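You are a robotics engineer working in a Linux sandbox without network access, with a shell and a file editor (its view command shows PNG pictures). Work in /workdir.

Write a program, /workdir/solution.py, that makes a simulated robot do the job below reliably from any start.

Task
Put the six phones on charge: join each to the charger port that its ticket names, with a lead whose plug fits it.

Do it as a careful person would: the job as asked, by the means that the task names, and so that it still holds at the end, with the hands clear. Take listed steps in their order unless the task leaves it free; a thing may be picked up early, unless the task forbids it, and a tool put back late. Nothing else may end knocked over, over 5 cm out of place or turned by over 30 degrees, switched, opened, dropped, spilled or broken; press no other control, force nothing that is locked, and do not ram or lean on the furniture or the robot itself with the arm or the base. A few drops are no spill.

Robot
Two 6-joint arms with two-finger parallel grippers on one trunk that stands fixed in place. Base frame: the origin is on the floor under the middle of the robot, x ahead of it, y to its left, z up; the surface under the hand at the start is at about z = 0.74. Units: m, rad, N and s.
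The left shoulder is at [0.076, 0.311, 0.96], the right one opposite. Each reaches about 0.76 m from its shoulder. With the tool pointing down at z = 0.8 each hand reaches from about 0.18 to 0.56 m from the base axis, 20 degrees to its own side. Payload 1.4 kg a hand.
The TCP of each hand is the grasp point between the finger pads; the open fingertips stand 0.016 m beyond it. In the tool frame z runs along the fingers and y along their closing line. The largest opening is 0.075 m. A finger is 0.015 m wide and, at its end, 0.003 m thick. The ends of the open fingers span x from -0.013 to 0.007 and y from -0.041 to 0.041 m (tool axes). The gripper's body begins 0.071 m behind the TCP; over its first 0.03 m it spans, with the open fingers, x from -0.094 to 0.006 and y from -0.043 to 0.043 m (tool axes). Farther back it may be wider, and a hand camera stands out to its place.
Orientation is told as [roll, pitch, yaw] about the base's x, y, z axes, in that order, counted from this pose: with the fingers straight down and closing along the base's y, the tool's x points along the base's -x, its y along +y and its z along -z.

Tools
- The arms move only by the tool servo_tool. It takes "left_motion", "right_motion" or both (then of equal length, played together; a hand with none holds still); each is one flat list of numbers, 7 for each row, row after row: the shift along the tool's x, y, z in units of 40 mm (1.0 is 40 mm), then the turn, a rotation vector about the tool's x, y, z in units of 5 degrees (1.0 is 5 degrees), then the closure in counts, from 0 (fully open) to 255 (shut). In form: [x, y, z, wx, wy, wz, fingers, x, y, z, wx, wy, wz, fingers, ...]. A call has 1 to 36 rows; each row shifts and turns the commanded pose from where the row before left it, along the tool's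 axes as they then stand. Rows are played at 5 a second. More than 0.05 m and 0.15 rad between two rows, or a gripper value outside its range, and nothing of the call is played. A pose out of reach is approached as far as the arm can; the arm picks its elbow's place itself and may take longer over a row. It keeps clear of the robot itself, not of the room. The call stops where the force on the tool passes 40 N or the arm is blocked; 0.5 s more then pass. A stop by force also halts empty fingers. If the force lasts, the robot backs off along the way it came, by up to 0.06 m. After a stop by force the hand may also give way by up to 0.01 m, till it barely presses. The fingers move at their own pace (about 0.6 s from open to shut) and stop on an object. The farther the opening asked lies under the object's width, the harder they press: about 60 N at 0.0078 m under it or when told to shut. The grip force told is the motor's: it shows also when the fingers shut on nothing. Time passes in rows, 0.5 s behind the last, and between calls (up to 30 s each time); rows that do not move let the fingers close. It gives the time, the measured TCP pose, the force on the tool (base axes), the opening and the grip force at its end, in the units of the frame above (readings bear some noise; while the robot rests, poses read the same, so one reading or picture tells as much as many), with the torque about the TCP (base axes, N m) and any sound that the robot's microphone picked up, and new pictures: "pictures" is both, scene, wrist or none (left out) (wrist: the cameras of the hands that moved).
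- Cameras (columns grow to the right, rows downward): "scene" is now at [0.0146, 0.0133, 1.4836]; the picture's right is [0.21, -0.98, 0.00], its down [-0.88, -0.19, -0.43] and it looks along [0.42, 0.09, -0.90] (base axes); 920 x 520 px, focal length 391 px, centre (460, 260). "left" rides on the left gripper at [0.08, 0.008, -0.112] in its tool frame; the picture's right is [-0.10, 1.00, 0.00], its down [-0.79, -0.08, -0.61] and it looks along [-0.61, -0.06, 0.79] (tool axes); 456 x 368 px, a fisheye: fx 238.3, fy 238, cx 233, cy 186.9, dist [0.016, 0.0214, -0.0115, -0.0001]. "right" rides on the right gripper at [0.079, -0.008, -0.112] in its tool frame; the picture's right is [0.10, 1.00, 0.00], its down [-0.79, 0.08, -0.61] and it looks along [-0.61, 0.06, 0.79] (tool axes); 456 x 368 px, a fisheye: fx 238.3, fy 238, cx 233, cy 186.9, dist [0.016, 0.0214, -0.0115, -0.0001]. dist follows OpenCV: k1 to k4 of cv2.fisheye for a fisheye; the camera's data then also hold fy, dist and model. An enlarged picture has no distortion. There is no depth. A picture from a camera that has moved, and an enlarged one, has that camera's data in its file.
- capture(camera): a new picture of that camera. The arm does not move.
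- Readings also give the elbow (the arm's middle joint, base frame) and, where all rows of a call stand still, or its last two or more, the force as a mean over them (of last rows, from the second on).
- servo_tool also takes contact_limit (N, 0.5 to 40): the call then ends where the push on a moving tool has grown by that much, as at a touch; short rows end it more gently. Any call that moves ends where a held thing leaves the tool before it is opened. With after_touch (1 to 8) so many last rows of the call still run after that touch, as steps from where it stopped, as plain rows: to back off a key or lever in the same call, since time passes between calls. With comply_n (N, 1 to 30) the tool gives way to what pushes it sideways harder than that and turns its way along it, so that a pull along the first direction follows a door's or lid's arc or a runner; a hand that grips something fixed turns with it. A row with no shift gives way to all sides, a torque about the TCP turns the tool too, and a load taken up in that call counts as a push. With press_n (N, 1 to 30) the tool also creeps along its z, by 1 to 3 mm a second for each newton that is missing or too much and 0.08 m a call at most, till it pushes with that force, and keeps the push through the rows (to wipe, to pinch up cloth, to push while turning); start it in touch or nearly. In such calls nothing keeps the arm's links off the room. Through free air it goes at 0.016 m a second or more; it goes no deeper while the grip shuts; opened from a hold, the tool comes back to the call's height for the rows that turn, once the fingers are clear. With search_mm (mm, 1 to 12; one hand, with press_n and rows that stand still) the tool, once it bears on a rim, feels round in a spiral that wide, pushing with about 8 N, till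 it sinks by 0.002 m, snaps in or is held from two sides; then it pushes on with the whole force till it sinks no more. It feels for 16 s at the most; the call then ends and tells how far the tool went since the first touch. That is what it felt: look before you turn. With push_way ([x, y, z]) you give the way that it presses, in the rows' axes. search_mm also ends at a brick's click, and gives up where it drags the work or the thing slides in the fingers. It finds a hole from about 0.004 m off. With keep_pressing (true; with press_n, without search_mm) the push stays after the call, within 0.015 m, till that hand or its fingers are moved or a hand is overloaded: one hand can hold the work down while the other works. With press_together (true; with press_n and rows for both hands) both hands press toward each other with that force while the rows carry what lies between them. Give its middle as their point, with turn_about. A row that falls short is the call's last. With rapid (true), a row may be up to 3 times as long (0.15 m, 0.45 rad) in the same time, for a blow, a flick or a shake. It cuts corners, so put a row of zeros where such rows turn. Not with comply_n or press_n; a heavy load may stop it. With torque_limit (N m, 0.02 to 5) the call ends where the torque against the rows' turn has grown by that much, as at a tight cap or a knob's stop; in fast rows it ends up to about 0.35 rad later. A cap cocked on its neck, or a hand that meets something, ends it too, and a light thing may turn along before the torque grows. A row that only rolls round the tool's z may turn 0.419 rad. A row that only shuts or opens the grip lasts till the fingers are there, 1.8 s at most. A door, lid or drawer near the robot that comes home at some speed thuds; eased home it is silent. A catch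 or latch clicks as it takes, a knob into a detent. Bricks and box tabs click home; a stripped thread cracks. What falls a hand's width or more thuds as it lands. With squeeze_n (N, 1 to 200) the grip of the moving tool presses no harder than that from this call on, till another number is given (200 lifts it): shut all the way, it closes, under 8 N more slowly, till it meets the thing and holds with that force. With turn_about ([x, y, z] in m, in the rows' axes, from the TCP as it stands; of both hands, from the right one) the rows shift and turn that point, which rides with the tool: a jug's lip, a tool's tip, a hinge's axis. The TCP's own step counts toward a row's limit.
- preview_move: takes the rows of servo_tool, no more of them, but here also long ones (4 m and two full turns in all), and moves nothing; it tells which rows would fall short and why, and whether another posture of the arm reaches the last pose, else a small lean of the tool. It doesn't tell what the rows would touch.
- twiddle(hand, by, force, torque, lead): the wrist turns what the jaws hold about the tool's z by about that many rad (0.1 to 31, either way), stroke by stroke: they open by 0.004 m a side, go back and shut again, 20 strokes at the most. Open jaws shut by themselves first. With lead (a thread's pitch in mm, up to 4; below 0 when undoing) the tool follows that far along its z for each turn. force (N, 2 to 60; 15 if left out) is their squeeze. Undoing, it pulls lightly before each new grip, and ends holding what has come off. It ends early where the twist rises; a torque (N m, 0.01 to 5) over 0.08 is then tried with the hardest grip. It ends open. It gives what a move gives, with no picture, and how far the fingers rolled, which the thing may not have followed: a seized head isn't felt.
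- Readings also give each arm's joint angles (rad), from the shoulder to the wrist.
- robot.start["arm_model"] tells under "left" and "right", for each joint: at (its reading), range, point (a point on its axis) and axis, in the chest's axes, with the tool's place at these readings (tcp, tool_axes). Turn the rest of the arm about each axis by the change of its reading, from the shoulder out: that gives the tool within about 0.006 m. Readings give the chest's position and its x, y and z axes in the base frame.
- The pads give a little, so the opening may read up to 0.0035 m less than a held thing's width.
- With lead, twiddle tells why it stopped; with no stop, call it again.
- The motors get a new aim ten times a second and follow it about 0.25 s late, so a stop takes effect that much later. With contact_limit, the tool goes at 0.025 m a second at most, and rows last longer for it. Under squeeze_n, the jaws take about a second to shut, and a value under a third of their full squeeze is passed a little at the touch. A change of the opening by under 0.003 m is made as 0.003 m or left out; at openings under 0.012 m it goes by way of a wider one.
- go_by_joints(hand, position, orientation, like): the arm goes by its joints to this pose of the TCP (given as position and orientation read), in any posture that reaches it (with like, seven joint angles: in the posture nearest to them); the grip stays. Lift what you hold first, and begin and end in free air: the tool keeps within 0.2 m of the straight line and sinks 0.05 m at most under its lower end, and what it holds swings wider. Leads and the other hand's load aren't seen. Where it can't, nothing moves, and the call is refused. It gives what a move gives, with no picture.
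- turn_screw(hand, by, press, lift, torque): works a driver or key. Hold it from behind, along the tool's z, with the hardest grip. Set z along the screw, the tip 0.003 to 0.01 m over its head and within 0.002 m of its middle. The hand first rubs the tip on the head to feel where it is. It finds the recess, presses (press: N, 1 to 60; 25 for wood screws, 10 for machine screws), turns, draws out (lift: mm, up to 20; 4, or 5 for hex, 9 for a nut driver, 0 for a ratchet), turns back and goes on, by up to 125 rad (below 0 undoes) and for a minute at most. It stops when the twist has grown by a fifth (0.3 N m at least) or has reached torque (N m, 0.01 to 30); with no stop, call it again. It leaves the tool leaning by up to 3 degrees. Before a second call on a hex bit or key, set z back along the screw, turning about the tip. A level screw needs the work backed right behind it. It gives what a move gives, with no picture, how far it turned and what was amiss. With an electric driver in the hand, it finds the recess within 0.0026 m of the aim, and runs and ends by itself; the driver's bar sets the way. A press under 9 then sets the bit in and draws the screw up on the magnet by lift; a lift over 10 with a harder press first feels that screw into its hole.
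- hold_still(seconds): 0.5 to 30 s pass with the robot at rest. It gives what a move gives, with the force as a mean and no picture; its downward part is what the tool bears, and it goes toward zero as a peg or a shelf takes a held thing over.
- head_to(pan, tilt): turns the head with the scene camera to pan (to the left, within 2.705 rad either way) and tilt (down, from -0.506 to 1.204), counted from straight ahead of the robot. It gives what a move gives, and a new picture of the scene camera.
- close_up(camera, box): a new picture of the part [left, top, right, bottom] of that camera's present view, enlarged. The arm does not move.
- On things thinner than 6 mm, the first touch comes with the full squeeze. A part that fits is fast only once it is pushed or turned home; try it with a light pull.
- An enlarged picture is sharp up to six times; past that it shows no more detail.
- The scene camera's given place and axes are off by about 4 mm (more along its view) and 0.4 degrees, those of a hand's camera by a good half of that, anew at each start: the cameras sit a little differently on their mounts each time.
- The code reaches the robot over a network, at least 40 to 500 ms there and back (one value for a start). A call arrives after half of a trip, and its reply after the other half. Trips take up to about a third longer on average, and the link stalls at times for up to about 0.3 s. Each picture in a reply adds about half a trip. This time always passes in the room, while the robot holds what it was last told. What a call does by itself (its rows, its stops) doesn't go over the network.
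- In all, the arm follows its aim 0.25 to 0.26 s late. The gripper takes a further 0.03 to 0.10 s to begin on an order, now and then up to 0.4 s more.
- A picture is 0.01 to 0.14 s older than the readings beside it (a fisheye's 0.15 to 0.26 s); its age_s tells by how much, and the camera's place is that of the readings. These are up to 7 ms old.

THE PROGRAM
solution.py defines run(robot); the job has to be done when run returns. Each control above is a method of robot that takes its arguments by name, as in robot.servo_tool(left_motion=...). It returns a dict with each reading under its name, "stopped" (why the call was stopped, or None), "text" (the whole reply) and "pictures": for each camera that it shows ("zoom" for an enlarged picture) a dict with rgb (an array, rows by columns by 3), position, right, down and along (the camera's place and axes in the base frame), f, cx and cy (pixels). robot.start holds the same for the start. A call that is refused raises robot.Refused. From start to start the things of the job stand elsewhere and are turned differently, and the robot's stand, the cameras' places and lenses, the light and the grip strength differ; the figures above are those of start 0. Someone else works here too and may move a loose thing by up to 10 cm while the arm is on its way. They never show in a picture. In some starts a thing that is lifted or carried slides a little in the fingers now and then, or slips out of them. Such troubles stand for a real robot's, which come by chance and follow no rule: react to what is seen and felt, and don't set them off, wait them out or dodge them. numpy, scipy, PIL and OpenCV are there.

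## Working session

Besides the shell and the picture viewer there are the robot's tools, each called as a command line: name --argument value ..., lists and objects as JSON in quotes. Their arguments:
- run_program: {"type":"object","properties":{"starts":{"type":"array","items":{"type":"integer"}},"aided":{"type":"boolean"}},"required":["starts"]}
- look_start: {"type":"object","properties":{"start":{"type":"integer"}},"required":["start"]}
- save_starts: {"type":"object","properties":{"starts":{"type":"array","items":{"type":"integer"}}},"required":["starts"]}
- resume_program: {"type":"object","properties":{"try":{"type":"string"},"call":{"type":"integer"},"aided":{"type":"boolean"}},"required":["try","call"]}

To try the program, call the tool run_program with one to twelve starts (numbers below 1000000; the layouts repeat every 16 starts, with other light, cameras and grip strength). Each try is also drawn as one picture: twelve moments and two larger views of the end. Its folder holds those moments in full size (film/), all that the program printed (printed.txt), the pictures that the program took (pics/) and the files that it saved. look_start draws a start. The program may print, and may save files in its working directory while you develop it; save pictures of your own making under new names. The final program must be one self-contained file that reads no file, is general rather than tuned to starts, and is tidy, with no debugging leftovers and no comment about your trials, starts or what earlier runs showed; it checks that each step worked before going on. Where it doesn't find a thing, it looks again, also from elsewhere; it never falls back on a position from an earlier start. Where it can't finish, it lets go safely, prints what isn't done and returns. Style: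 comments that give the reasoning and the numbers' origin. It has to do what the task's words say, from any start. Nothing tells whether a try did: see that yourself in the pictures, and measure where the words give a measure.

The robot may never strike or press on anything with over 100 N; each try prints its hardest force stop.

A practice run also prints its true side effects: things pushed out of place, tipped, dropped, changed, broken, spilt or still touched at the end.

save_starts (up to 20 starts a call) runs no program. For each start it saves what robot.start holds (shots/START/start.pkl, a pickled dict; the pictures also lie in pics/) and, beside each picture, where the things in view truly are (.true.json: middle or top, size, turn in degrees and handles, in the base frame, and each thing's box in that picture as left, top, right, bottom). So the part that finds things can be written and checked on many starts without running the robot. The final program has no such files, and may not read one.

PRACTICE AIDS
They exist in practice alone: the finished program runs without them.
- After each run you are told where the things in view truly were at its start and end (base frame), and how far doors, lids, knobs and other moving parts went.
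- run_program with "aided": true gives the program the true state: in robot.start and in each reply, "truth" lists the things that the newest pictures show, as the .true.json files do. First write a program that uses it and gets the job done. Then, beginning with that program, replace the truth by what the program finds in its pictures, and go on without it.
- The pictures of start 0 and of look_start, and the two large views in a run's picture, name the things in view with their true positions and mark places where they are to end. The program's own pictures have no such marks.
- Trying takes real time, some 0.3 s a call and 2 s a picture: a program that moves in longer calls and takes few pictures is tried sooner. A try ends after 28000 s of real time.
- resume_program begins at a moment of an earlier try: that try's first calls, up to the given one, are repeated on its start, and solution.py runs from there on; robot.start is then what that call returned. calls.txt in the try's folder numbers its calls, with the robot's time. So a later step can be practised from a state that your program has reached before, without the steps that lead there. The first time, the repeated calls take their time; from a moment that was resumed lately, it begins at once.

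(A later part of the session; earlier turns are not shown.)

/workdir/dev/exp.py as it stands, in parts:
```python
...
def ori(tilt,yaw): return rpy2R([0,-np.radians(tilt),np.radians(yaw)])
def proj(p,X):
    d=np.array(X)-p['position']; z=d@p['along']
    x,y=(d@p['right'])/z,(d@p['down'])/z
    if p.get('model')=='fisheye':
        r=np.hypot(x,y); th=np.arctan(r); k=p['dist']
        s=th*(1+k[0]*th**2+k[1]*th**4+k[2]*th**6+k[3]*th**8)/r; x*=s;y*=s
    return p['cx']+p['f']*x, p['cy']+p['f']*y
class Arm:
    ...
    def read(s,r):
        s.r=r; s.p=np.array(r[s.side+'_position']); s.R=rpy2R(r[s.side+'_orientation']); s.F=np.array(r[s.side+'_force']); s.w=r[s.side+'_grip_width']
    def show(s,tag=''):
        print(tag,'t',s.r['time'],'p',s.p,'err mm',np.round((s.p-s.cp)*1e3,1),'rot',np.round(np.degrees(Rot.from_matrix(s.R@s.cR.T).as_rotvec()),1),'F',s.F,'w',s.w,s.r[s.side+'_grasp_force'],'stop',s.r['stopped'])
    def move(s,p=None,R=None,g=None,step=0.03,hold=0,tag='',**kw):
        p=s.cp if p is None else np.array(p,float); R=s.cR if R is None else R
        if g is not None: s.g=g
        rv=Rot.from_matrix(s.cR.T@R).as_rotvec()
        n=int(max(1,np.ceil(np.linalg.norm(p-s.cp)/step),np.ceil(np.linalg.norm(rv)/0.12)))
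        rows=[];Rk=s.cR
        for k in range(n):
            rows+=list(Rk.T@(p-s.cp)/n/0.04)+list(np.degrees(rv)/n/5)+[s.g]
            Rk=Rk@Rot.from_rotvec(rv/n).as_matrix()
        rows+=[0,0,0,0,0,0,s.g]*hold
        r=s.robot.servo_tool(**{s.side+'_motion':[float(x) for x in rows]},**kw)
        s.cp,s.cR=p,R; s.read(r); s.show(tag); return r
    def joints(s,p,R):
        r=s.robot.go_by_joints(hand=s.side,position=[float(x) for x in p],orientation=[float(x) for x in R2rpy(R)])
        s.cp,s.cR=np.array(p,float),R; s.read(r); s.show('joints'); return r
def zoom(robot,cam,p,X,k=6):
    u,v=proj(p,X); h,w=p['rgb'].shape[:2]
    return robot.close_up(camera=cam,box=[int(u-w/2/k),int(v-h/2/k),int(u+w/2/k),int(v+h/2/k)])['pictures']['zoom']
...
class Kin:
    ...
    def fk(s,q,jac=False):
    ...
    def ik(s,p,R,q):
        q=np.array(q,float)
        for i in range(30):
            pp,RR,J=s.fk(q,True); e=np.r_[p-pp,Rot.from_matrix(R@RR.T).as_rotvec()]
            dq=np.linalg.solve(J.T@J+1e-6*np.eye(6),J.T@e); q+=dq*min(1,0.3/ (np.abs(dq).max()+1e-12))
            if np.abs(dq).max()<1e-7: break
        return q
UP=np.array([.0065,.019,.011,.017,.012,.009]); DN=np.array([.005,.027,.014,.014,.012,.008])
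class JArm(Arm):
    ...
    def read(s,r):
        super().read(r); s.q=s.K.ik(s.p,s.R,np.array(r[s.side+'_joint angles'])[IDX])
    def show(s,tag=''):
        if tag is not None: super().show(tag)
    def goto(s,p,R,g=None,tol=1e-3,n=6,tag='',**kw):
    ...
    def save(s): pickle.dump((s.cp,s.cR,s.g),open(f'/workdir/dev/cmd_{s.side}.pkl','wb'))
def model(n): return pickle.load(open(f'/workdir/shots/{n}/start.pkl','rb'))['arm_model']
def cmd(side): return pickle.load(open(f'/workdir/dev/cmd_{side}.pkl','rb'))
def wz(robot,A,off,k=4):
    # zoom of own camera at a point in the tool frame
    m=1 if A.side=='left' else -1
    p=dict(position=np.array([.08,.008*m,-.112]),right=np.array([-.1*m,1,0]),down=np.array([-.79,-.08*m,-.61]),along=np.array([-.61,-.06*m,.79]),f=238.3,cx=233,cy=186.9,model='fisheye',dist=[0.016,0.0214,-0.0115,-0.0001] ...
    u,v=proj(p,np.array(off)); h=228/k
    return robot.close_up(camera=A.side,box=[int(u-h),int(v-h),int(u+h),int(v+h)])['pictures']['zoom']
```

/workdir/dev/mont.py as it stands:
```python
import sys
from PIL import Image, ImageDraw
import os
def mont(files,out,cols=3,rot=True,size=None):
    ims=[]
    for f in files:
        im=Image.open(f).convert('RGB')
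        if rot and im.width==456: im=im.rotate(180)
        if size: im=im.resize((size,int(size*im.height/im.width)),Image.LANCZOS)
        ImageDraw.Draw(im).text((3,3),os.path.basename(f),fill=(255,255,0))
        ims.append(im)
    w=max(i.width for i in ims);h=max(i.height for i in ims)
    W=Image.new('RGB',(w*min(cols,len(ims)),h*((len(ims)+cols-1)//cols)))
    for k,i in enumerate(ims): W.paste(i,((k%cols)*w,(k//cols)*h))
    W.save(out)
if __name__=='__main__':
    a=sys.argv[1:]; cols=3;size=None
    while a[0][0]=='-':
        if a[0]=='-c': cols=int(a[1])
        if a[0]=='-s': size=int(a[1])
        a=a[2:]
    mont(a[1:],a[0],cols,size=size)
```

resume_program --try "runs/007_start0" --call 51

```text
start 0: the program ran to its end; ended at 64 s after 16 calls; force stops 0; side effects: none; picture: runs/008_start0/film.png
truly, at the start (base frame, m): white lead middle [0.346, -0.005, 0.742]; white wide plug middle [0.488, -0.022, 0.744], turned -105.0 degrees; white small plug middle [0.478, -0.062, 0.744], turned -105.0 degrees; black lead middle [0.37, 0.342, 0.742]; black wide plug middle [0.514, 0.342, 0.744], turned -98.0 degrees; black pin plug middle [0.511, 0.3, 0.744], turned -98.0 degrees; yellow lead middle [0.37, -0.192, 0.742]; yellow wide plug middle [0.514, -0.171, 0.744], turned -112.0 degrees; yellow small plug middle [0.499, -0.21, 0.744], turned -112.0 degrees; teal lead middle [0.333, 0.289, 0.743]; teal wide plug middle [0.468, 0.248, 0.744], turned -110.0 degrees; teal small plug middle [0.455, 0.208, 0.744], turned -117.0 degrees; pink lead middle [0.301, 0.136, 0.742]; pink wide plug middle [0.433, 0.081, 0.744], turned -121.0 degrees; pink small plug middle [0.412, 0.044, 0.744], turned -121.0 degrees; brown lead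 middle [0.275, -0.083, 0.742]
truly, at the end (base frame, m): white lead middle [0.346, -0.005, 0.742]; white wide plug middle [0.488, -0.022, 0.744], turned -105.0 degrees; white small plug middle [0.478, -0.062, 0.744], turned -105.0 degrees; black lead middle [0.37, 0.342, 0.742]; black wide plug middle [0.514, 0.342, 0.744], turned -98.0 degrees; black pin plug middle [0.511, 0.3, 0.744], turned -98.0 degrees; yellow lead middle [0.37, -0.192, 0.742]; yellow wide plug middle [0.514, -0.171, 0.744], turned -112.0 degrees; yellow small plug middle [0.499, -0.21, 0.744], turned -112.0 degrees; teal lead middle [0.333, 0.289, 0.743]; teal wide plug middle [0.468, 0.248, 0.744], turned -110.0 degrees; teal small plug middle [0.455, 0.208, 0.744], turned -117.0 degrees; pink lead middle [0.354, 0.131, 0.742]; pink wide plug middle [0.507, 0.067, 0.744], turned -108.0 degrees; pink small plug middle [0.414, 0.04, 0.744], turned -106.0 degrees; brown lead middle [0.275, -0.083, 0.742]
0.504 0 err [-1.5  0.2 -0.4] [ 0.1  0.3 -0.1] F [-4.4  2.1 -0.2] None
0.506 0 err [-2.1 -0.2 -0.3] [ 0.1  0.3 -0.1] F [-4.   3.3  1.1] None
0.508 0 err [-1.7 -0.3 -0.3] [0.  0.1 0. ] F [-5.7  2.9  1.9] None
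0.510 0 err [-2.4 -0.4  0.2] [ 0.2  0.3 -0. ] F [-4.3  2.   1. ] None
0.512 0 err [-2.7  0.1  0.6] [ 0.2  0.2 -0.3] F [-3.7  1.9  0.7] None
0.514 0 err [-3.4 -0.1  0.2] [ 0.5  0.6 -0.1] F [-5.7  1.6  0.8] None
 t 60.5 p [0.5154 0.0728 0.7892] err mm [ 2.  -2.5 12.4] rot [ 2.9 12.  -2.6] F [ 1.6 -0.6  2.1] w 0.0147 60.1 stop stopped in row 4 (left hand): it sank and bears again, or is held from two sides; the commanded pose is now the measured one
time: 60.5
left_position: [0.5154, 0.0728, 0.7892]
left_orientation: [0.054, -0.295, -0.061]
left_force: [1.6, -0.6, 2.1]
left_mean force: [-13.82, 3.39, 6.95]
left_ft_torque: [-0.1, -0.05, 0.0]
left_grip_width: 0.0147
left_grasp_force: 60.1
left_joint angles: [0.483, 1.021, 0.0, 1.051, 0.82, 1.74, 0.41]
left_elbow: [0.2768, 0.186, 1.098]
right_position: [0.4606, -0.0894, 0.7913]
right_orientation: [0.0, -0.611, 1.049]
right_force: [0.2, -0.5, 0.9]
right_mean force: [-2.68, -0.94, -0.18]
right_ft_torque: [-0.02, -0.04, 0.03]
right_grip_width: 0.075
right_grasp_force: 0.0
right_joint angles: [0.405, 0.611, 0.0, 1.881, 0.14, 1.22, -0.552]
right_elbow: [0.2179, -0.2321, 1.1759]
left joints allow a turn about the tool's z of: [2.443, -1.571]
the left tool went since the first touch: [0.0031, 0.0002, 0.0031]
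chest position: [0.0001, 0.0001, 0.9601]
chest axes: [[1.0, 0.0, 0.0001], [0.0, 1.0, 0.0], [-0.0001, 0.0, 1.0]]
head pan, tilt: [0.215, 1.122]
stopped in row 4 (left hand): it sank and bears again, or is held from two sides; the commanded pose is now the measured one
 t 61.8 p [0.5147 0.0725 0.7895] err mm [ 1.3 -2.8 12.7] rot [ 2.9 12.1 -2.6] F [ 0.1 -1.1  2.1] w 0.0147 60.0 stop None
 t 63.4 p [0.516  0.0721 0.7896] err mm [ 2.6 -3.2 12.8] rot [ 2.8 11.9 -2.5] F [ 2.1 -1.4  1.2] w 0.0248 0.1 stop None
```

```bash
cd /workdir; d=$(ls -d runs/* | tail -1); cat $d/printed.txt; tail -2 $d/calls.txt; python3 dev/mont.py -c 4 v/a.png $(ls $d/pics/*zoom.png | tail -6)
```

```text
0.504 0 err [-1.5  0.2 -0.4] [ 0.1  0.3 -0.1] F [-4.4  2.1 -0.2] None
0.506 0 err [-2.1 -0.2 -0.3] [ 0.1  0.3 -0.1] F [-4.   3.3  1.1] None
0.508 0 err [-1.7 -0.3 -0.3] [0.  0.1 0. ] F [-5.7  2.9  1.9] None
0.510 0 err [-2.4 -0.4  0.2] [ 0.2  0.3 -0. ] F [-4.3  2.   1. ] None
0.512 0 err [-2.7  0.1  0.6] [ 0.2  0.2 -0.3] F [-3.7  1.9  0.7] None
0.514 0 err [-3.4 -0.1  0.2] [ 0.5  0.6 -0.1] F [-5.7  1.6  0.8] None
 t 60.5 p [0.5154 0.0728 0.7892] err mm [ 2.  -2.5 12.4] rot [ 2.9 12.  -2.6] F [ 1.6 -0.6  2.1] w 0.0147 60.1 stop stopped in row 4 (left hand): it sank and bears again, or is held from two sides; the commanded pose is now the measured one
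time: 60.5
left_position: [0.5154, 0.0728, 0.7892]
left_orientation: [0.054, -0.295, -0.061]
left_force: [1.6, -0.6, 2.1]
left_mean force: [-13.82, 3.39, 6.95]
left_ft_torque: [-0.1, -0.05, 0.0]
left_grip_width: 0.0147
left_grasp_force: 60.1
left_joint angles: [0.483, 1.021, 0.0, 1.051, 0.82, 1.74, 0.41]
left_elbow: [0.2768, 0.186, 1.098]
right_position: [0.4606, -0.0894, 0.7913]
right_orientation: [0.0, -0.611, 1.049]
right_force: [0.2, -0.5, 0.9]
right_mean force: [-2.68, -0.94, -0.18]
right_ft_torque: [-0.02, -0.04, 0.03]
right_grip_width: 0.075
right_grasp_force: 0.0
right_joint angles: [0.405, 0.611, 0.0, 1.881, 0.14, 1.22, -0.552]
right_elbow: [0.2179, -0.2321, 1.1759]
left joints allow a turn about the tool's z of: [2.443, -1.571]
the left tool went since the first touch: [0.0031, 0.0002, 0.0031]
chest position: [0.0001, 0.0001, 0.9601]
chest axes: [[1.0, 0.0, 0.0001], [0.0, 1.0, 0.0], [-0.0001, 0.0, 1.0]]
head pan, tilt: [0.215, 1.122]
stopped in row 4 (left hand): it sank and bears again, or is held from two sides; the commanded pose is now the measured one
 t 61.8 p [0.5147 0.0725 0.7895] err mm [ 1.3 -2.8 12.7] rot [ 2.9 12.1 -2.6] F [ 0.1 -1.1  2.1] w 0.0147 60.0 stop None
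 t 63.4 p [0.516  0.0721 0.7896] err mm [ 2.6 -3.2 12.8] rot [ 2.8 11.9 -2.5] F [ 2.1 -1.4  1.2] w 0.0248 0.1 stop None
66 63.5 s close_up
67 63.6 s close_up
```

View /workdir/v/a.png

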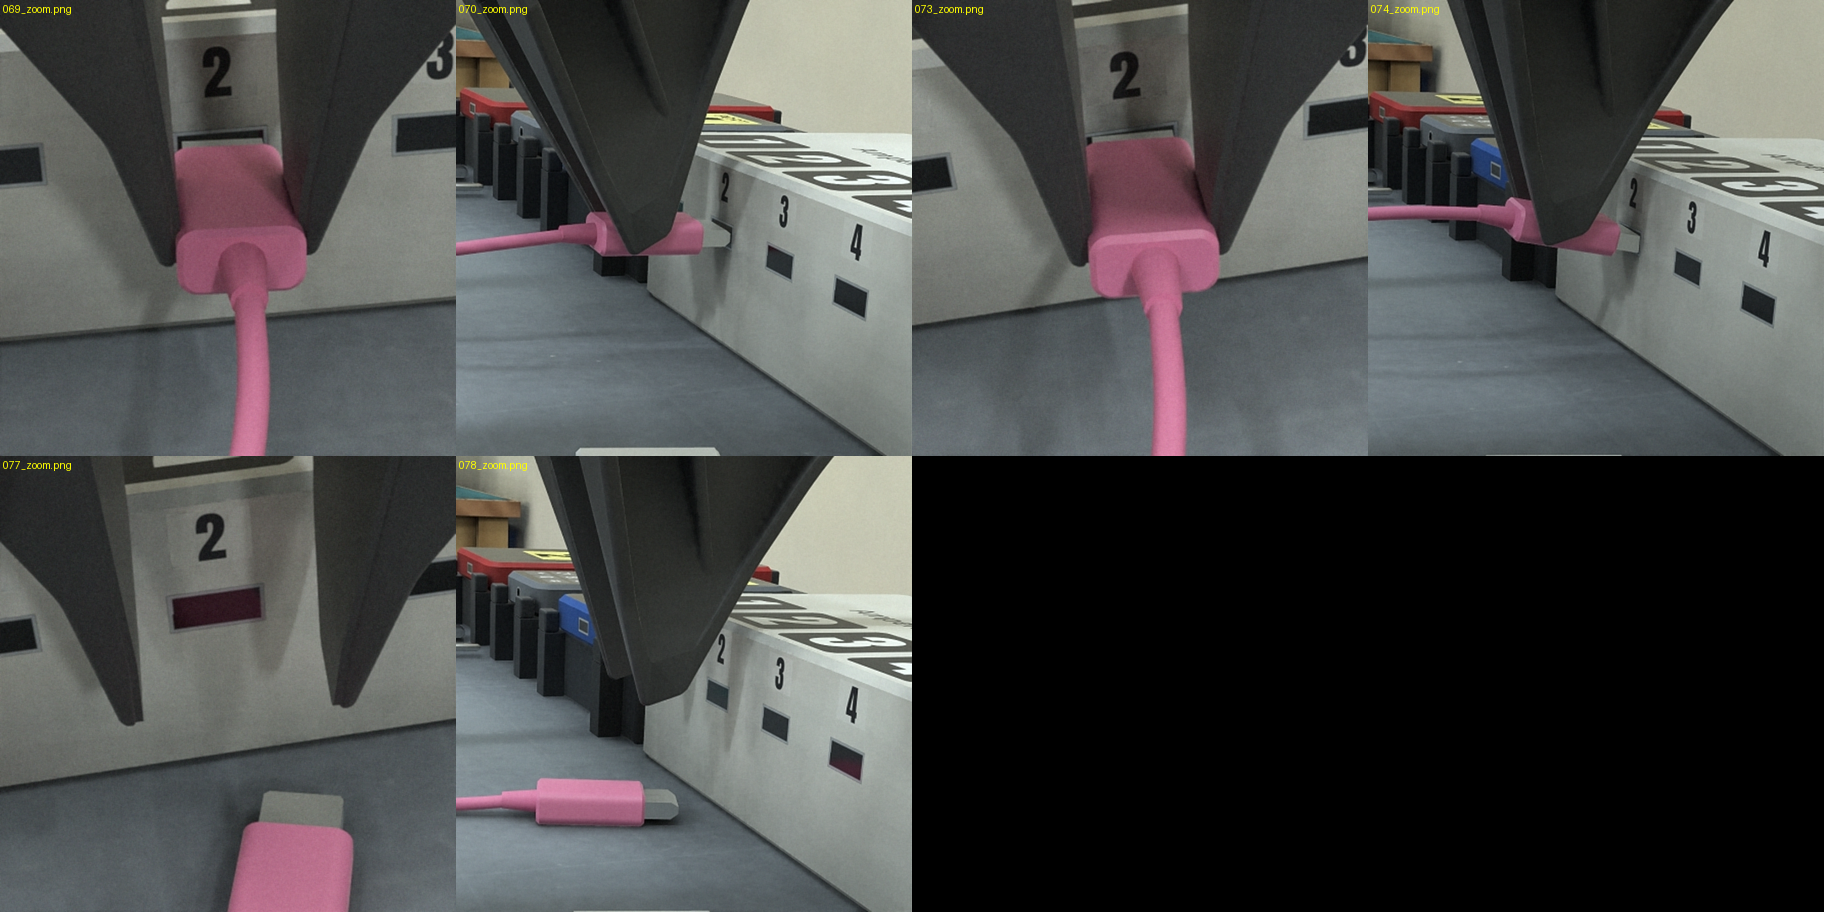

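```bash
cd /workdir; cat >> dev/exp.py <<'E'
KP=np.array([80,80,80,10,10,10.])
def push(A,p,R,F,tip,tag='',hold=1,show=True,**kw):
    qd=A.K.ik(np.array(p,float),R,A.q); _,_,J=A.K.fk(qd,True)
    F=np.array(F,float); tau=J.T@np.r_[F,np.cross(R@tip,F)]
    d=qd-A.q; w=np.clip(d/0.003,-1,1)
    qc=qd+np.where(w>0,UP,DN)*w+(1-abs(w))*(UP-DN)/2+tau/KP
    r=A.move(*A.K.fk(qc),tag=None,hold=hold,**kw)
    J=A.K.fk(A.q,True)[2]; tm=J.T@np.r_[A.F,r[A.side+'_ft_torque']]
    if show: print(tag,'tip',np.round((A.p+A.R@tip)*1e3,1),'rot',np.round(np.degrees(Rot.from_matrix(A.R@R.T).as_rotvec()),1),'F',A.F,'kp',np.round(tm/(A.q-qc)),r['stopped'] or '')
    return r
E
cat > solution.py <<'E'
import sys; sys.path.insert(0,'/workdir/dev')
from exp import *
def run(robot):
    L=JArm(robot,'left',model(0),cmd('left_b')); Rt=JArm(robot,'right',model(0),cmd('right_b'))
    pr=robot.capture(camera='right')['pictures']['right']
    R=ori(30,0); tip=R.T@[0.03,0,-0.011]
    def look(): wz(robot,L,[0,0,0.016],5); zoom(robot,'right',pr,[0.53,0.072,0.77],5)
    for x in np.arange(0.504,0.53,0.002):
        L.goto([x,0.073,0.783],R,n=1,tag=f'{x:.3f}')
        if x-L.p[0]>0.003: break
    look()
    for f in [2,4,6,8,10,12,15,18,21,24]:
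        push(L,[L.p[0]+0.003,0.073,0.783],R,[f,0,0],tip,tag=str(f))
        if f in (10,24): look()
    push(L,L.p,L.R,[0,0,0],tip)
    L.move(g=170,hold=3)
    look()
    L.save(); Rt.save()
E
```

```text
(no output)
```

resume_program --try "runs/007_start0" --call 51

```text
start 0: the program ran to its end; ended at 58 s after 24 calls; force stops 0; side effects: none; picture: runs/009_start0/film.png
truly, at the start (base frame, m): white lead middle [0.346, -0.005, 0.742]; white wide plug middle [0.488, -0.022, 0.744], turned -105.0 degrees; white small plug middle [0.478, -0.062, 0.744], turned -105.0 degrees; black lead middle [0.37, 0.342, 0.742]; black wide plug middle [0.514, 0.342, 0.744], turned -98.0 degrees; black pin plug middle [0.511, 0.3, 0.744], turned -98.0 degrees; yellow lead middle [0.37, -0.192, 0.742]; yellow wide plug middle [0.514, -0.171, 0.744], turned -112.0 degrees; yellow small plug middle [0.499, -0.21, 0.744], turned -112.0 degrees; teal lead middle [0.333, 0.289, 0.743]; teal wide plug middle [0.468, 0.248, 0.744], turned -110.0 degrees; teal small plug middle [0.455, 0.208, 0.744], turned -117.0 degrees; pink lead middle [0.301, 0.136, 0.742]; pink wide plug middle [0.433, 0.081, 0.744], turned -121.0 degrees; pink small plug middle [0.412, 0.044, 0.744], turned -121.0 degrees; brown lead middle [0.275, -0.083, 0.742]
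truly, at the end (base frame, m): white lead middle [0.346, -0.005, 0.742]; white wide plug middle [0.488, -0.022, 0.744], turned -105.0 degrees; white small plug middle [0.478, -0.062, 0.744], turned -105.0 degrees; black lead middle [0.37, 0.342, 0.742]; black wide plug middle [0.514, 0.342, 0.744], turned -98.0 degrees; black pin plug middle [0.511, 0.3, 0.744], turned -98.0 degrees; yellow lead middle [0.37, -0.192, 0.742]; yellow wide plug middle [0.514, -0.171, 0.744], turned -112.0 degrees; yellow small plug middle [0.499, -0.21, 0.744], turned -112.0 degrees; teal lead middle [0.333, 0.289, 0.743]; teal wide plug middle [0.468, 0.248, 0.744], turned -110.0 degrees; teal small plug middle [0.455, 0.208, 0.744], turned -117.0 degrees; pink lead middle [0.359, 0.13, 0.742]; pink wide plug middle [0.521, 0.069, 0.744], turned -108.0 degrees; pink small plug middle [0.414, 0.04, 0.744], turned -107.0 degrees; brown lead middle [0.275, -0.083, 0.742]
0.504 0 err [-1.1  0.3 -0.1] [ 0.1  0.3 -0.1] F [-5.3  2.4  1. ] None
0.506 0 err [-1.9 -0.1  0.5] [ 0.1  0.2 -0.1] F [-4.8  2.5  0.9] None
0.508 0 err [-3.4 -0.1 -0.7] [ 0.2  0.2 -0.1] F [-5.6  3.3  1.2] None
2 tip [540.6  72.2 775.2] rot [-0.4 -0.7  0. ] F [-6.7  2.8  0.9] kp [ 25. -38.  95.  52.   2. -19.] 
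4 tip [541.4  72.6 775.2] rot [ 0.1 -0.1 -0.1] F [-10.7   1.8   2.6] kp [ 78. -20.  73.  30.  19.  -1.] 
6 tip [542.1  72.5 775.4] rot [ 0.2 -0.  -0.1] F [-15.1   3.4   2.3] kp [ 68. -76. 101.  23.  15.  -9.] 
8 tip [543.   72.5 775.7] rot [ 0.2 -0.   0. ] F [-16.3   3.1   2.6] kp [  69. -101.   94.   18.   13.  -11.] 
10 tip [543.6  72.7 775.9] rot [ 0.1 -0.1  0.1] F [-18.4   4.2   3.4] kp [  58. -114.   85.   17.   10.   -6.] 
12 tip [544.2  72.9 776.2] rot [ 0.1 -0.2  0.1] F [-20.5   2.8   1.6] kp [  76. -243.   85.   16.   13.   -1.] 
15 tip [545.   73.4 776.7] rot [ 0.  -0.3  0.2] F [-24.    4.4   3. ] kp [  65. -359.   80.   16.    9.   -6.] 
18 tip [546.   73.5 776.9] rot [ 0.  -0.4  0.2] F [-24.8   2.8   3.5] kp [   71. -2153.    69.    14.    10.     4.] 
21 tip [546.9  73.8 777.2] rot [ 0.  -0.5  0.3] F [-31.5   4.3   3.4] kp [  74. 1086.   80.   16.   11.   -4.] 
24 tip [548.   74.  777.6] rot [ 0.1 -0.4  0.4] F [-35.4   4.6   2.6] kp [ 75. 428.  87.  15.  11.  -3.] 
 tip [540.4  72.  775.2] rot [ 0.1  1.3 -0.8] F [-2.4 -0.5 -0.5] kp [ 149. 3071.   93.   31.   20.   -1.] 
 t 58.1 p [0.5109 0.0727 0.7869] err mm [-7.6 -0.3 -3.8] rot [ 0.4  1.4 -0.7] F [ 0.3  0.4 -0.7] w 0.0248 0.1 stop None
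```

```bash
cd /workdir; d=$(ls -d runs/* | tail -1); tail -2 $d/calls.txt; python3 dev/mont.py -c 4 v/a.png $(ls $d/pics/*zoom.png | tail -8)
```

```text
74 58.2 s close_up
75 58.4 s close_up
```

View /workdir/v/a.png

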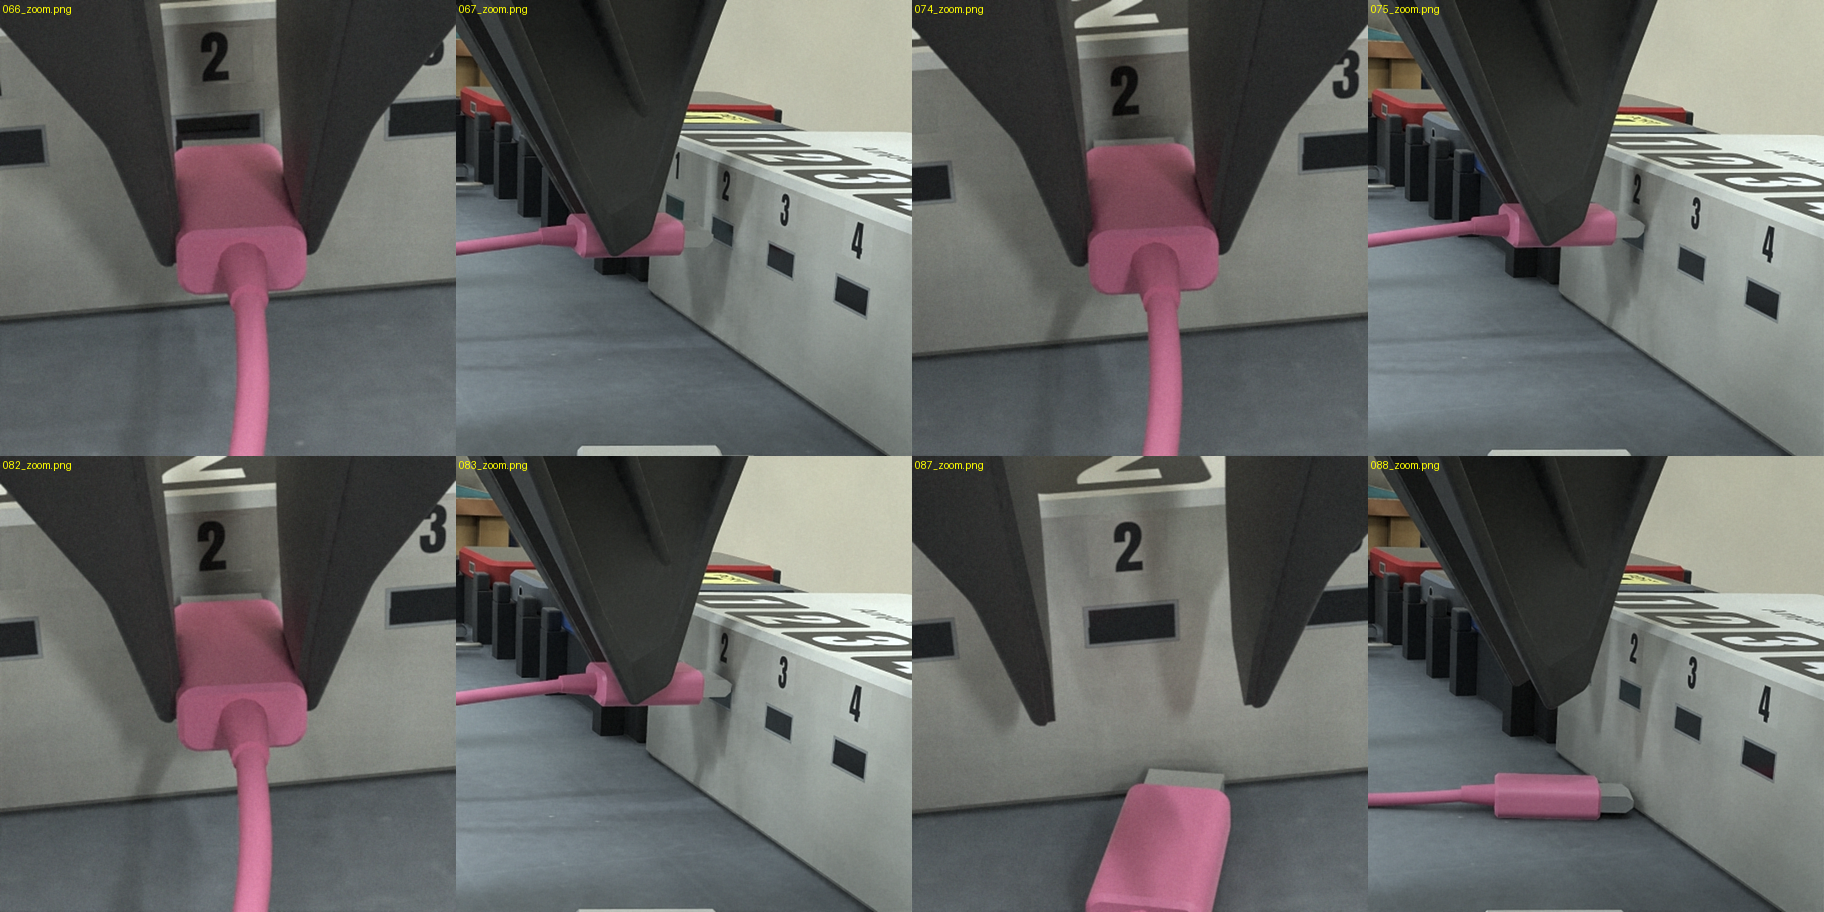

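```bash
cd /workdir; cat > solution.py <<'E'
import sys; sys.path.insert(0,'/workdir/dev')
from exp import *
def run(robot):
    L=JArm(robot,'left',model(0),cmd('left_b')); Rt=JArm(robot,'right',model(0),cmd('right_b'))
    pr=robot.capture(camera='right')['pictures']['right']
    R=ori(30,0); tip=R.T@[0.03,0,-0.011]
    def look(): wz(robot,L,[0,0,0.016],5); zoom(robot,'right',pr,[0.53,0.072,0.77],5)
    for x in np.arange(0.504,0.521,0.002):
        push(L,[x,0.0735,0.783],R,[0,0,0],tip,tag=f'{x:.3f}')
    look()
    for f in [2,4,6,8,10,12,15,18,21,24]:
        push(L,[L.p[0]+0.003,0.0735,0.783],R,[f,0,0],tip,tag=str(f))
        if f in (10,24): look()
    push(L,L.p-[0.004,0,0],L.R,[0,0,0],tip)
    L.move(g=170,hold=3)
    look()
    L.save(); Rt.save()
E
```

```text
(no output)
```

resume_program --try "runs/007_start0" --call 51

```text
start 0: the program ran to its end; ended at 65 s after 30 calls; force stops 0; side effects: none; picture: runs/010_start0/film.png
truly, at the start (base frame, m): white lead middle [0.346, -0.005, 0.742]; white wide plug middle [0.488, -0.022, 0.744], turned -105.0 degrees; white small plug middle [0.478, -0.062, 0.744], turned -105.0 degrees; black lead middle [0.37, 0.342, 0.742]; black wide plug middle [0.514, 0.342, 0.744], turned -98.0 degrees; black pin plug middle [0.511, 0.3, 0.744], turned -98.0 degrees; yellow lead middle [0.37, -0.192, 0.742]; yellow wide plug middle [0.514, -0.171, 0.744], turned -112.0 degrees; yellow small plug middle [0.499, -0.21, 0.744], turned -112.0 degrees; teal lead middle [0.333, 0.289, 0.743]; teal wide plug middle [0.468, 0.248, 0.744], turned -110.0 degrees; teal small plug middle [0.455, 0.208, 0.744], turned -117.0 degrees; pink lead middle [0.301, 0.136, 0.742]; pink wide plug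 middle [0.433, 0.081, 0.744], turned -121.0 degrees; pink small plug middle [0.412, 0.044, 0.744], turned -121.0 degrees; brown lead middle [0.275, -0.083, 0.742]
truly, at the end (base frame, m): white lead middle [0.346, -0.005, 0.742]; white wide plug middle [0.488, -0.022, 0.744], turned -105.0 degrees; white small plug middle [0.478, -0.062, 0.744], turned -105.0 degrees; black lead middle [0.37, 0.342, 0.742]; black wide plug middle [0.514, 0.342, 0.744], turned -98.0 degrees; black pin plug middle [0.511, 0.3, 0.744], turned -98.0 degrees; yellow lead middle [0.37, -0.192, 0.742]; yellow wide plug middle [0.514, -0.171, 0.744], turned -112.0 degrees; yellow small plug middle [0.499, -0.21, 0.744], turned -112.0 degrees; teal lead middle [0.333, 0.289, 0.743]; teal wide plug middle [0.468, 0.248, 0.744], turned -110.0 degrees; teal small plug middle [0.455, 0.208, 0.744], turned -117.0 degrees; pink lead middle [0.258, 0.161, 0.742]; pink wide plug middle [0.376, 0.092, 0.744], turned -114.0 degrees; pink small plug middle [0.375, 0.072, 0.744], turned -126.0 degrees; brown lead middle [0.275, -0.083, 0.742]
0.504 tip [531.8  74.1 770.5] rot [ 0.1  0.4 -0.1] F [-4.5  2.   0.5] kp [ 15. -44.  88. -77.   2.  -6.] 
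0.506 tip [533.9  73.3 772.5] rot [ 0.1  0.2 -0.1] F [-4.4  2.2  0.9] kp [   3.  -20.   84. -284.  -12.  -17.] 
0.508 tip [537.5  71.6 772.8] rot [-0.1 -0.1 -0.1] F [-5.3  3.   1.1] kp [  -23.   -24.   138. -1738.    17.    -5.] 
0.510 tip [537.1  73.2 772.3] rot [0.  0.1 0. ] F [-4.7  3.2  0.6] kp [-48. -24.  68. -62.  27.  -8.] 
0.512 tip [538.5  73.5 771.7] rot [ 0.3  0.3 -0.3] F [-5.3  3.   0.7] kp [ -19.  -28.   85. -102.   15.  -22.] 
0.514 tip [540.2  73.5 771.8] rot [ 0.3  0.4 -0.1] F [-6.6  3.3  0.7] kp [  1. -37. 113. 484.   8. 114.] 
0.516 tip [541.   73.2 771.5] rot [ 0.4  0.6 -0.2] F [-8.   3.2  2.8] kp [ 31.  -3.  96.  70.   2. -10.] 
0.518 tip [541.2  73.2 771.5] rot [ 0.5  0.8 -0.3] F [-8.9  3.2  2.6] kp [ 41. -12.  94.  71.  -5.  -7.] 
0.520 tip [541.8  73.  771.7] rot [ 0.6  1.1 -0.3] F [-8.5  3.   3.3] kp [37.  5. 87. 48. -2. -5.] 
2 tip [542.5  73.6 772.9] rot [ 0.6  0.8 -0.2] F [ 2.7 -3.2  0.7] kp [ 66. -29.  93. -10.  14.  -9.] 
4 tip [543.6  73.5 772.5] rot [ 0.3  0.5 -0.2] F [-2.  -2.4  1.5] kp [  83. -131. 1441.    1.   18.  -13.] 
6 tip [544.4  73.6 772.5] rot [ 0.3  0.4 -0.1] F [-7.5  0.4  2.7] kp [61. -0. 65. 10. 10. 21.] 
8 tip [546.3  73.5 772.6] rot [0.2 0.2 0. ] F [-15.7   2.9   1.8] kp [  72. -505.  113.   18.   14.  -14.] 
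10 tip [547.4  73.8 773.1] rot [ 0.2  0.1 -0.1] F [-17.6   2.8   1.4] kp [  75. -529.   95.   17.   13.  -21.] 
12 tip [548.8  74.  773.2] rot [ 0.1  0.  -0.1] F [-18.8   3.8   1. ] kp [   62. -1867.    89.    16.    10.    50.] 
15 tip [553.9  74.2 773.7] rot [-0.1 -0.4  0.2] F [-20.8   2.6  -0.6] kp [ 78. 399.  98.  16.  11. -35.] 
18 tip [555.   74.3 774.1] rot [ 0.2 -0.   0.3] F [-26.8   4.5   1.9] kp [ 67. 392.  91.  16.  10.  -8.] 
21 tip [550.5  73.1 772.7] rot [ 0.2  0.8 -0.3] F [-2.5  0.1  1.7] kp [  7. -60.   2.   1.   1.   4.] stopped in row 3 (left hand): the arm was blocked; the commanded pose is now the measured one
24 tip [550.3  73.3 772.6] rot [-0.1  0.7  0.9] F [ 0.8 -2.4  1.9] kp [ 14. -37. -14.  -1.   2.   4.] 
 tip [381.7  98.7 745.9] rot [ 8.2 29.5 -7.3] F [ 2.8 -1.2 -0.9] kp [-4.  7. -7. -2. -1. -3.] 
 t 64.5 p [0.3569 0.1007 0.7702] err mm [-162.   32.  -25.] rot [ 9.2 32.2 -7.8] F [ 2.6 -1.8 -1.6] w 0.0248 0.0 stop None
```

```bash
cd /workdir; d=$(ls -d runs/* | tail -1); tail -2 $d/calls.txt; python3 dev/mont.py -c 4 v/a.png $(ls $d/pics/*zoom.png | tail -8)
```

```text
80 64.6 s close_up
81 64.7 s close_up
```

View /workdir/v/a.png

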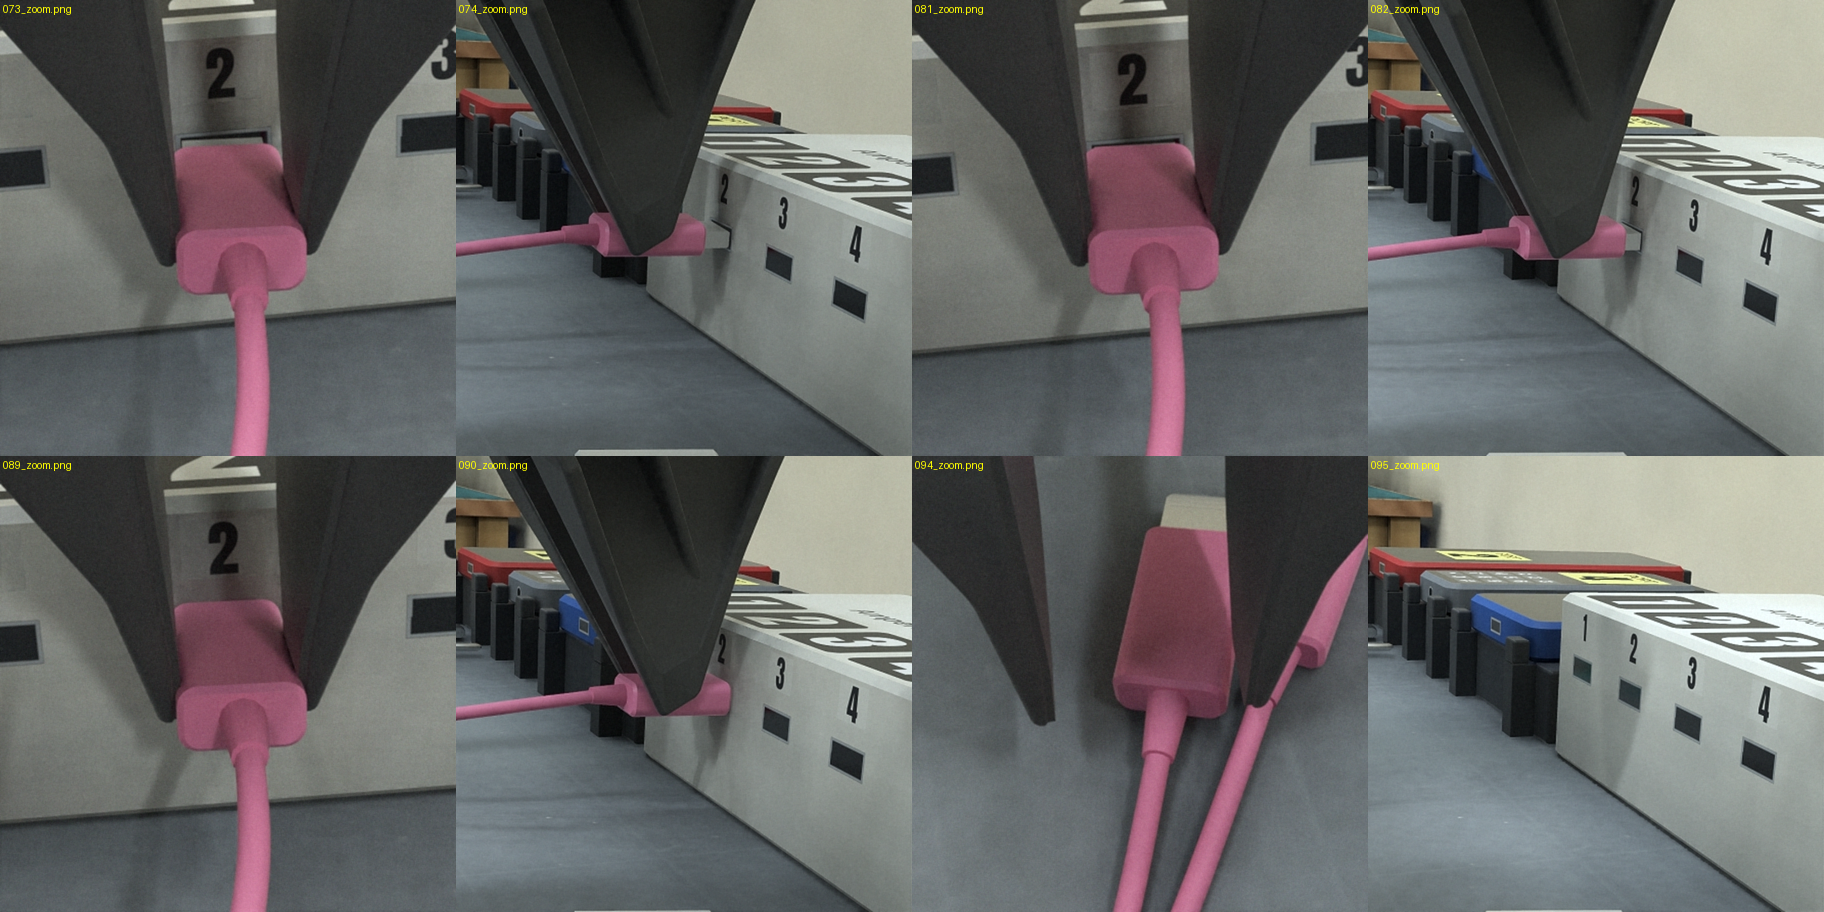

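```bash
cd /workdir; python3 - <<'E'
s=open('dev/exp.py').read()
s=s.replace("s.cp,s.cR=p,R; s.read(r); s.show(tag); return r","s.cp,s.cR=p,R; s.read(r); s.show(tag)\n        if r['stopped']: s.cp,s.cR=s.p.copy(),s.R.copy()\n        return r")
s+='''
def camof(A):
    m=1 if A.side=='left' else -1
    C=np.array([[-.1*m,1,0],[-.79,-.08*m,-.61],[-.61,-.06*m,.79]]).T; C=A.R@Rot.from_matrix(C).as_matrix()
    return dict(position=A.p+A.R@[.08,.008*m,-.112],right=C[:,0],down=C[:,1],along=C[:,2],f=238.3,cx=233,cy=186.9,model='fisheye',dist=[0.016,0.0214,-0.0115,-0.0001])
def wlook(robot,A,X,k):
    u,v=proj(camof(A),X); h=228/k; u=np.clip(u,h,456-h); v=np.clip(v,h,368-h) if h<184 else 184
    return robot.close_up(camera=A.side,box=[int(u-h),int(max(0,v-h)),int(u+h),int(min(368,v+h))])['pictures']['zoom']
'''
open('dev/exp.py','w').write(s)
E
cat > solution.py <<'E'
import sys; sys.path.insert(0,'/workdir/dev')
from exp import *
def run(robot):
    rng=np.random.default_rng(1)
    L=JArm(robot,'left'); Rt=JArm(robot,'right')
    L.joints([0.25,0.5,1.0],ori(0,0)); Rt.joints([0.25,-0.5,1.0],ori(0,0))
    log=[]
    p=robot.head_to(pan=0,tilt=0.95)['pictures']['scene']
    for X in [(0.6,0.27,0.77),(0.58,0.02,0.77),(0.6,-0.23,0.77)]:
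        log.append(('scene',None,zoom(robot,'scene',p,X,5.5)))
    for A,sg in ((L,1),(Rt,-1)):
        A.joints([0.4,0.3*sg,0.85],ori(30,0))
        for y in (0.33,0.25,0.16,0.05,-0.02):
            y=y*sg+0.02
            A.goto([0.50,y,0.80],ori(30,0),n=2)
            log.append((A.side,A.r,wlook(robot,A,[0.545,y,0.775],2)))
            log.append((A.side,A.r,wlook(robot,A,[0.545,y,0.775],5)))
        for k in range(14):
            P=[rng.uniform(0.38,0.48),sg*rng.uniform(-0.06,0.25),rng.uniform(0.785,0.85)]
            yaw=np.degrees(np.arctan2(0.02-P[1],0.66-P[0]))*0.8+rng.uniform(-15,15)
            A.move(P,ori(rng.uniform(20,38),yaw),hold=4)
            d=np.linalg.norm(camof(A)['position']-[0.55,0.02,0.775])
            log.append((A.side,A.r,wlook(robot,A,[0.55,0.02,0.775],np.clip(d/0.13,1.4,5))))
        A.move([0.4,0.3*sg,0.9],ori(30,0))
        A.joints([0.25,0.5*sg,1.0],ori(0,0))
    pickle.dump((robot.start['arm_model'],log),open('log.pkl','wb'))
    print('\n'*2000)
E
```

```text
(no output)
```

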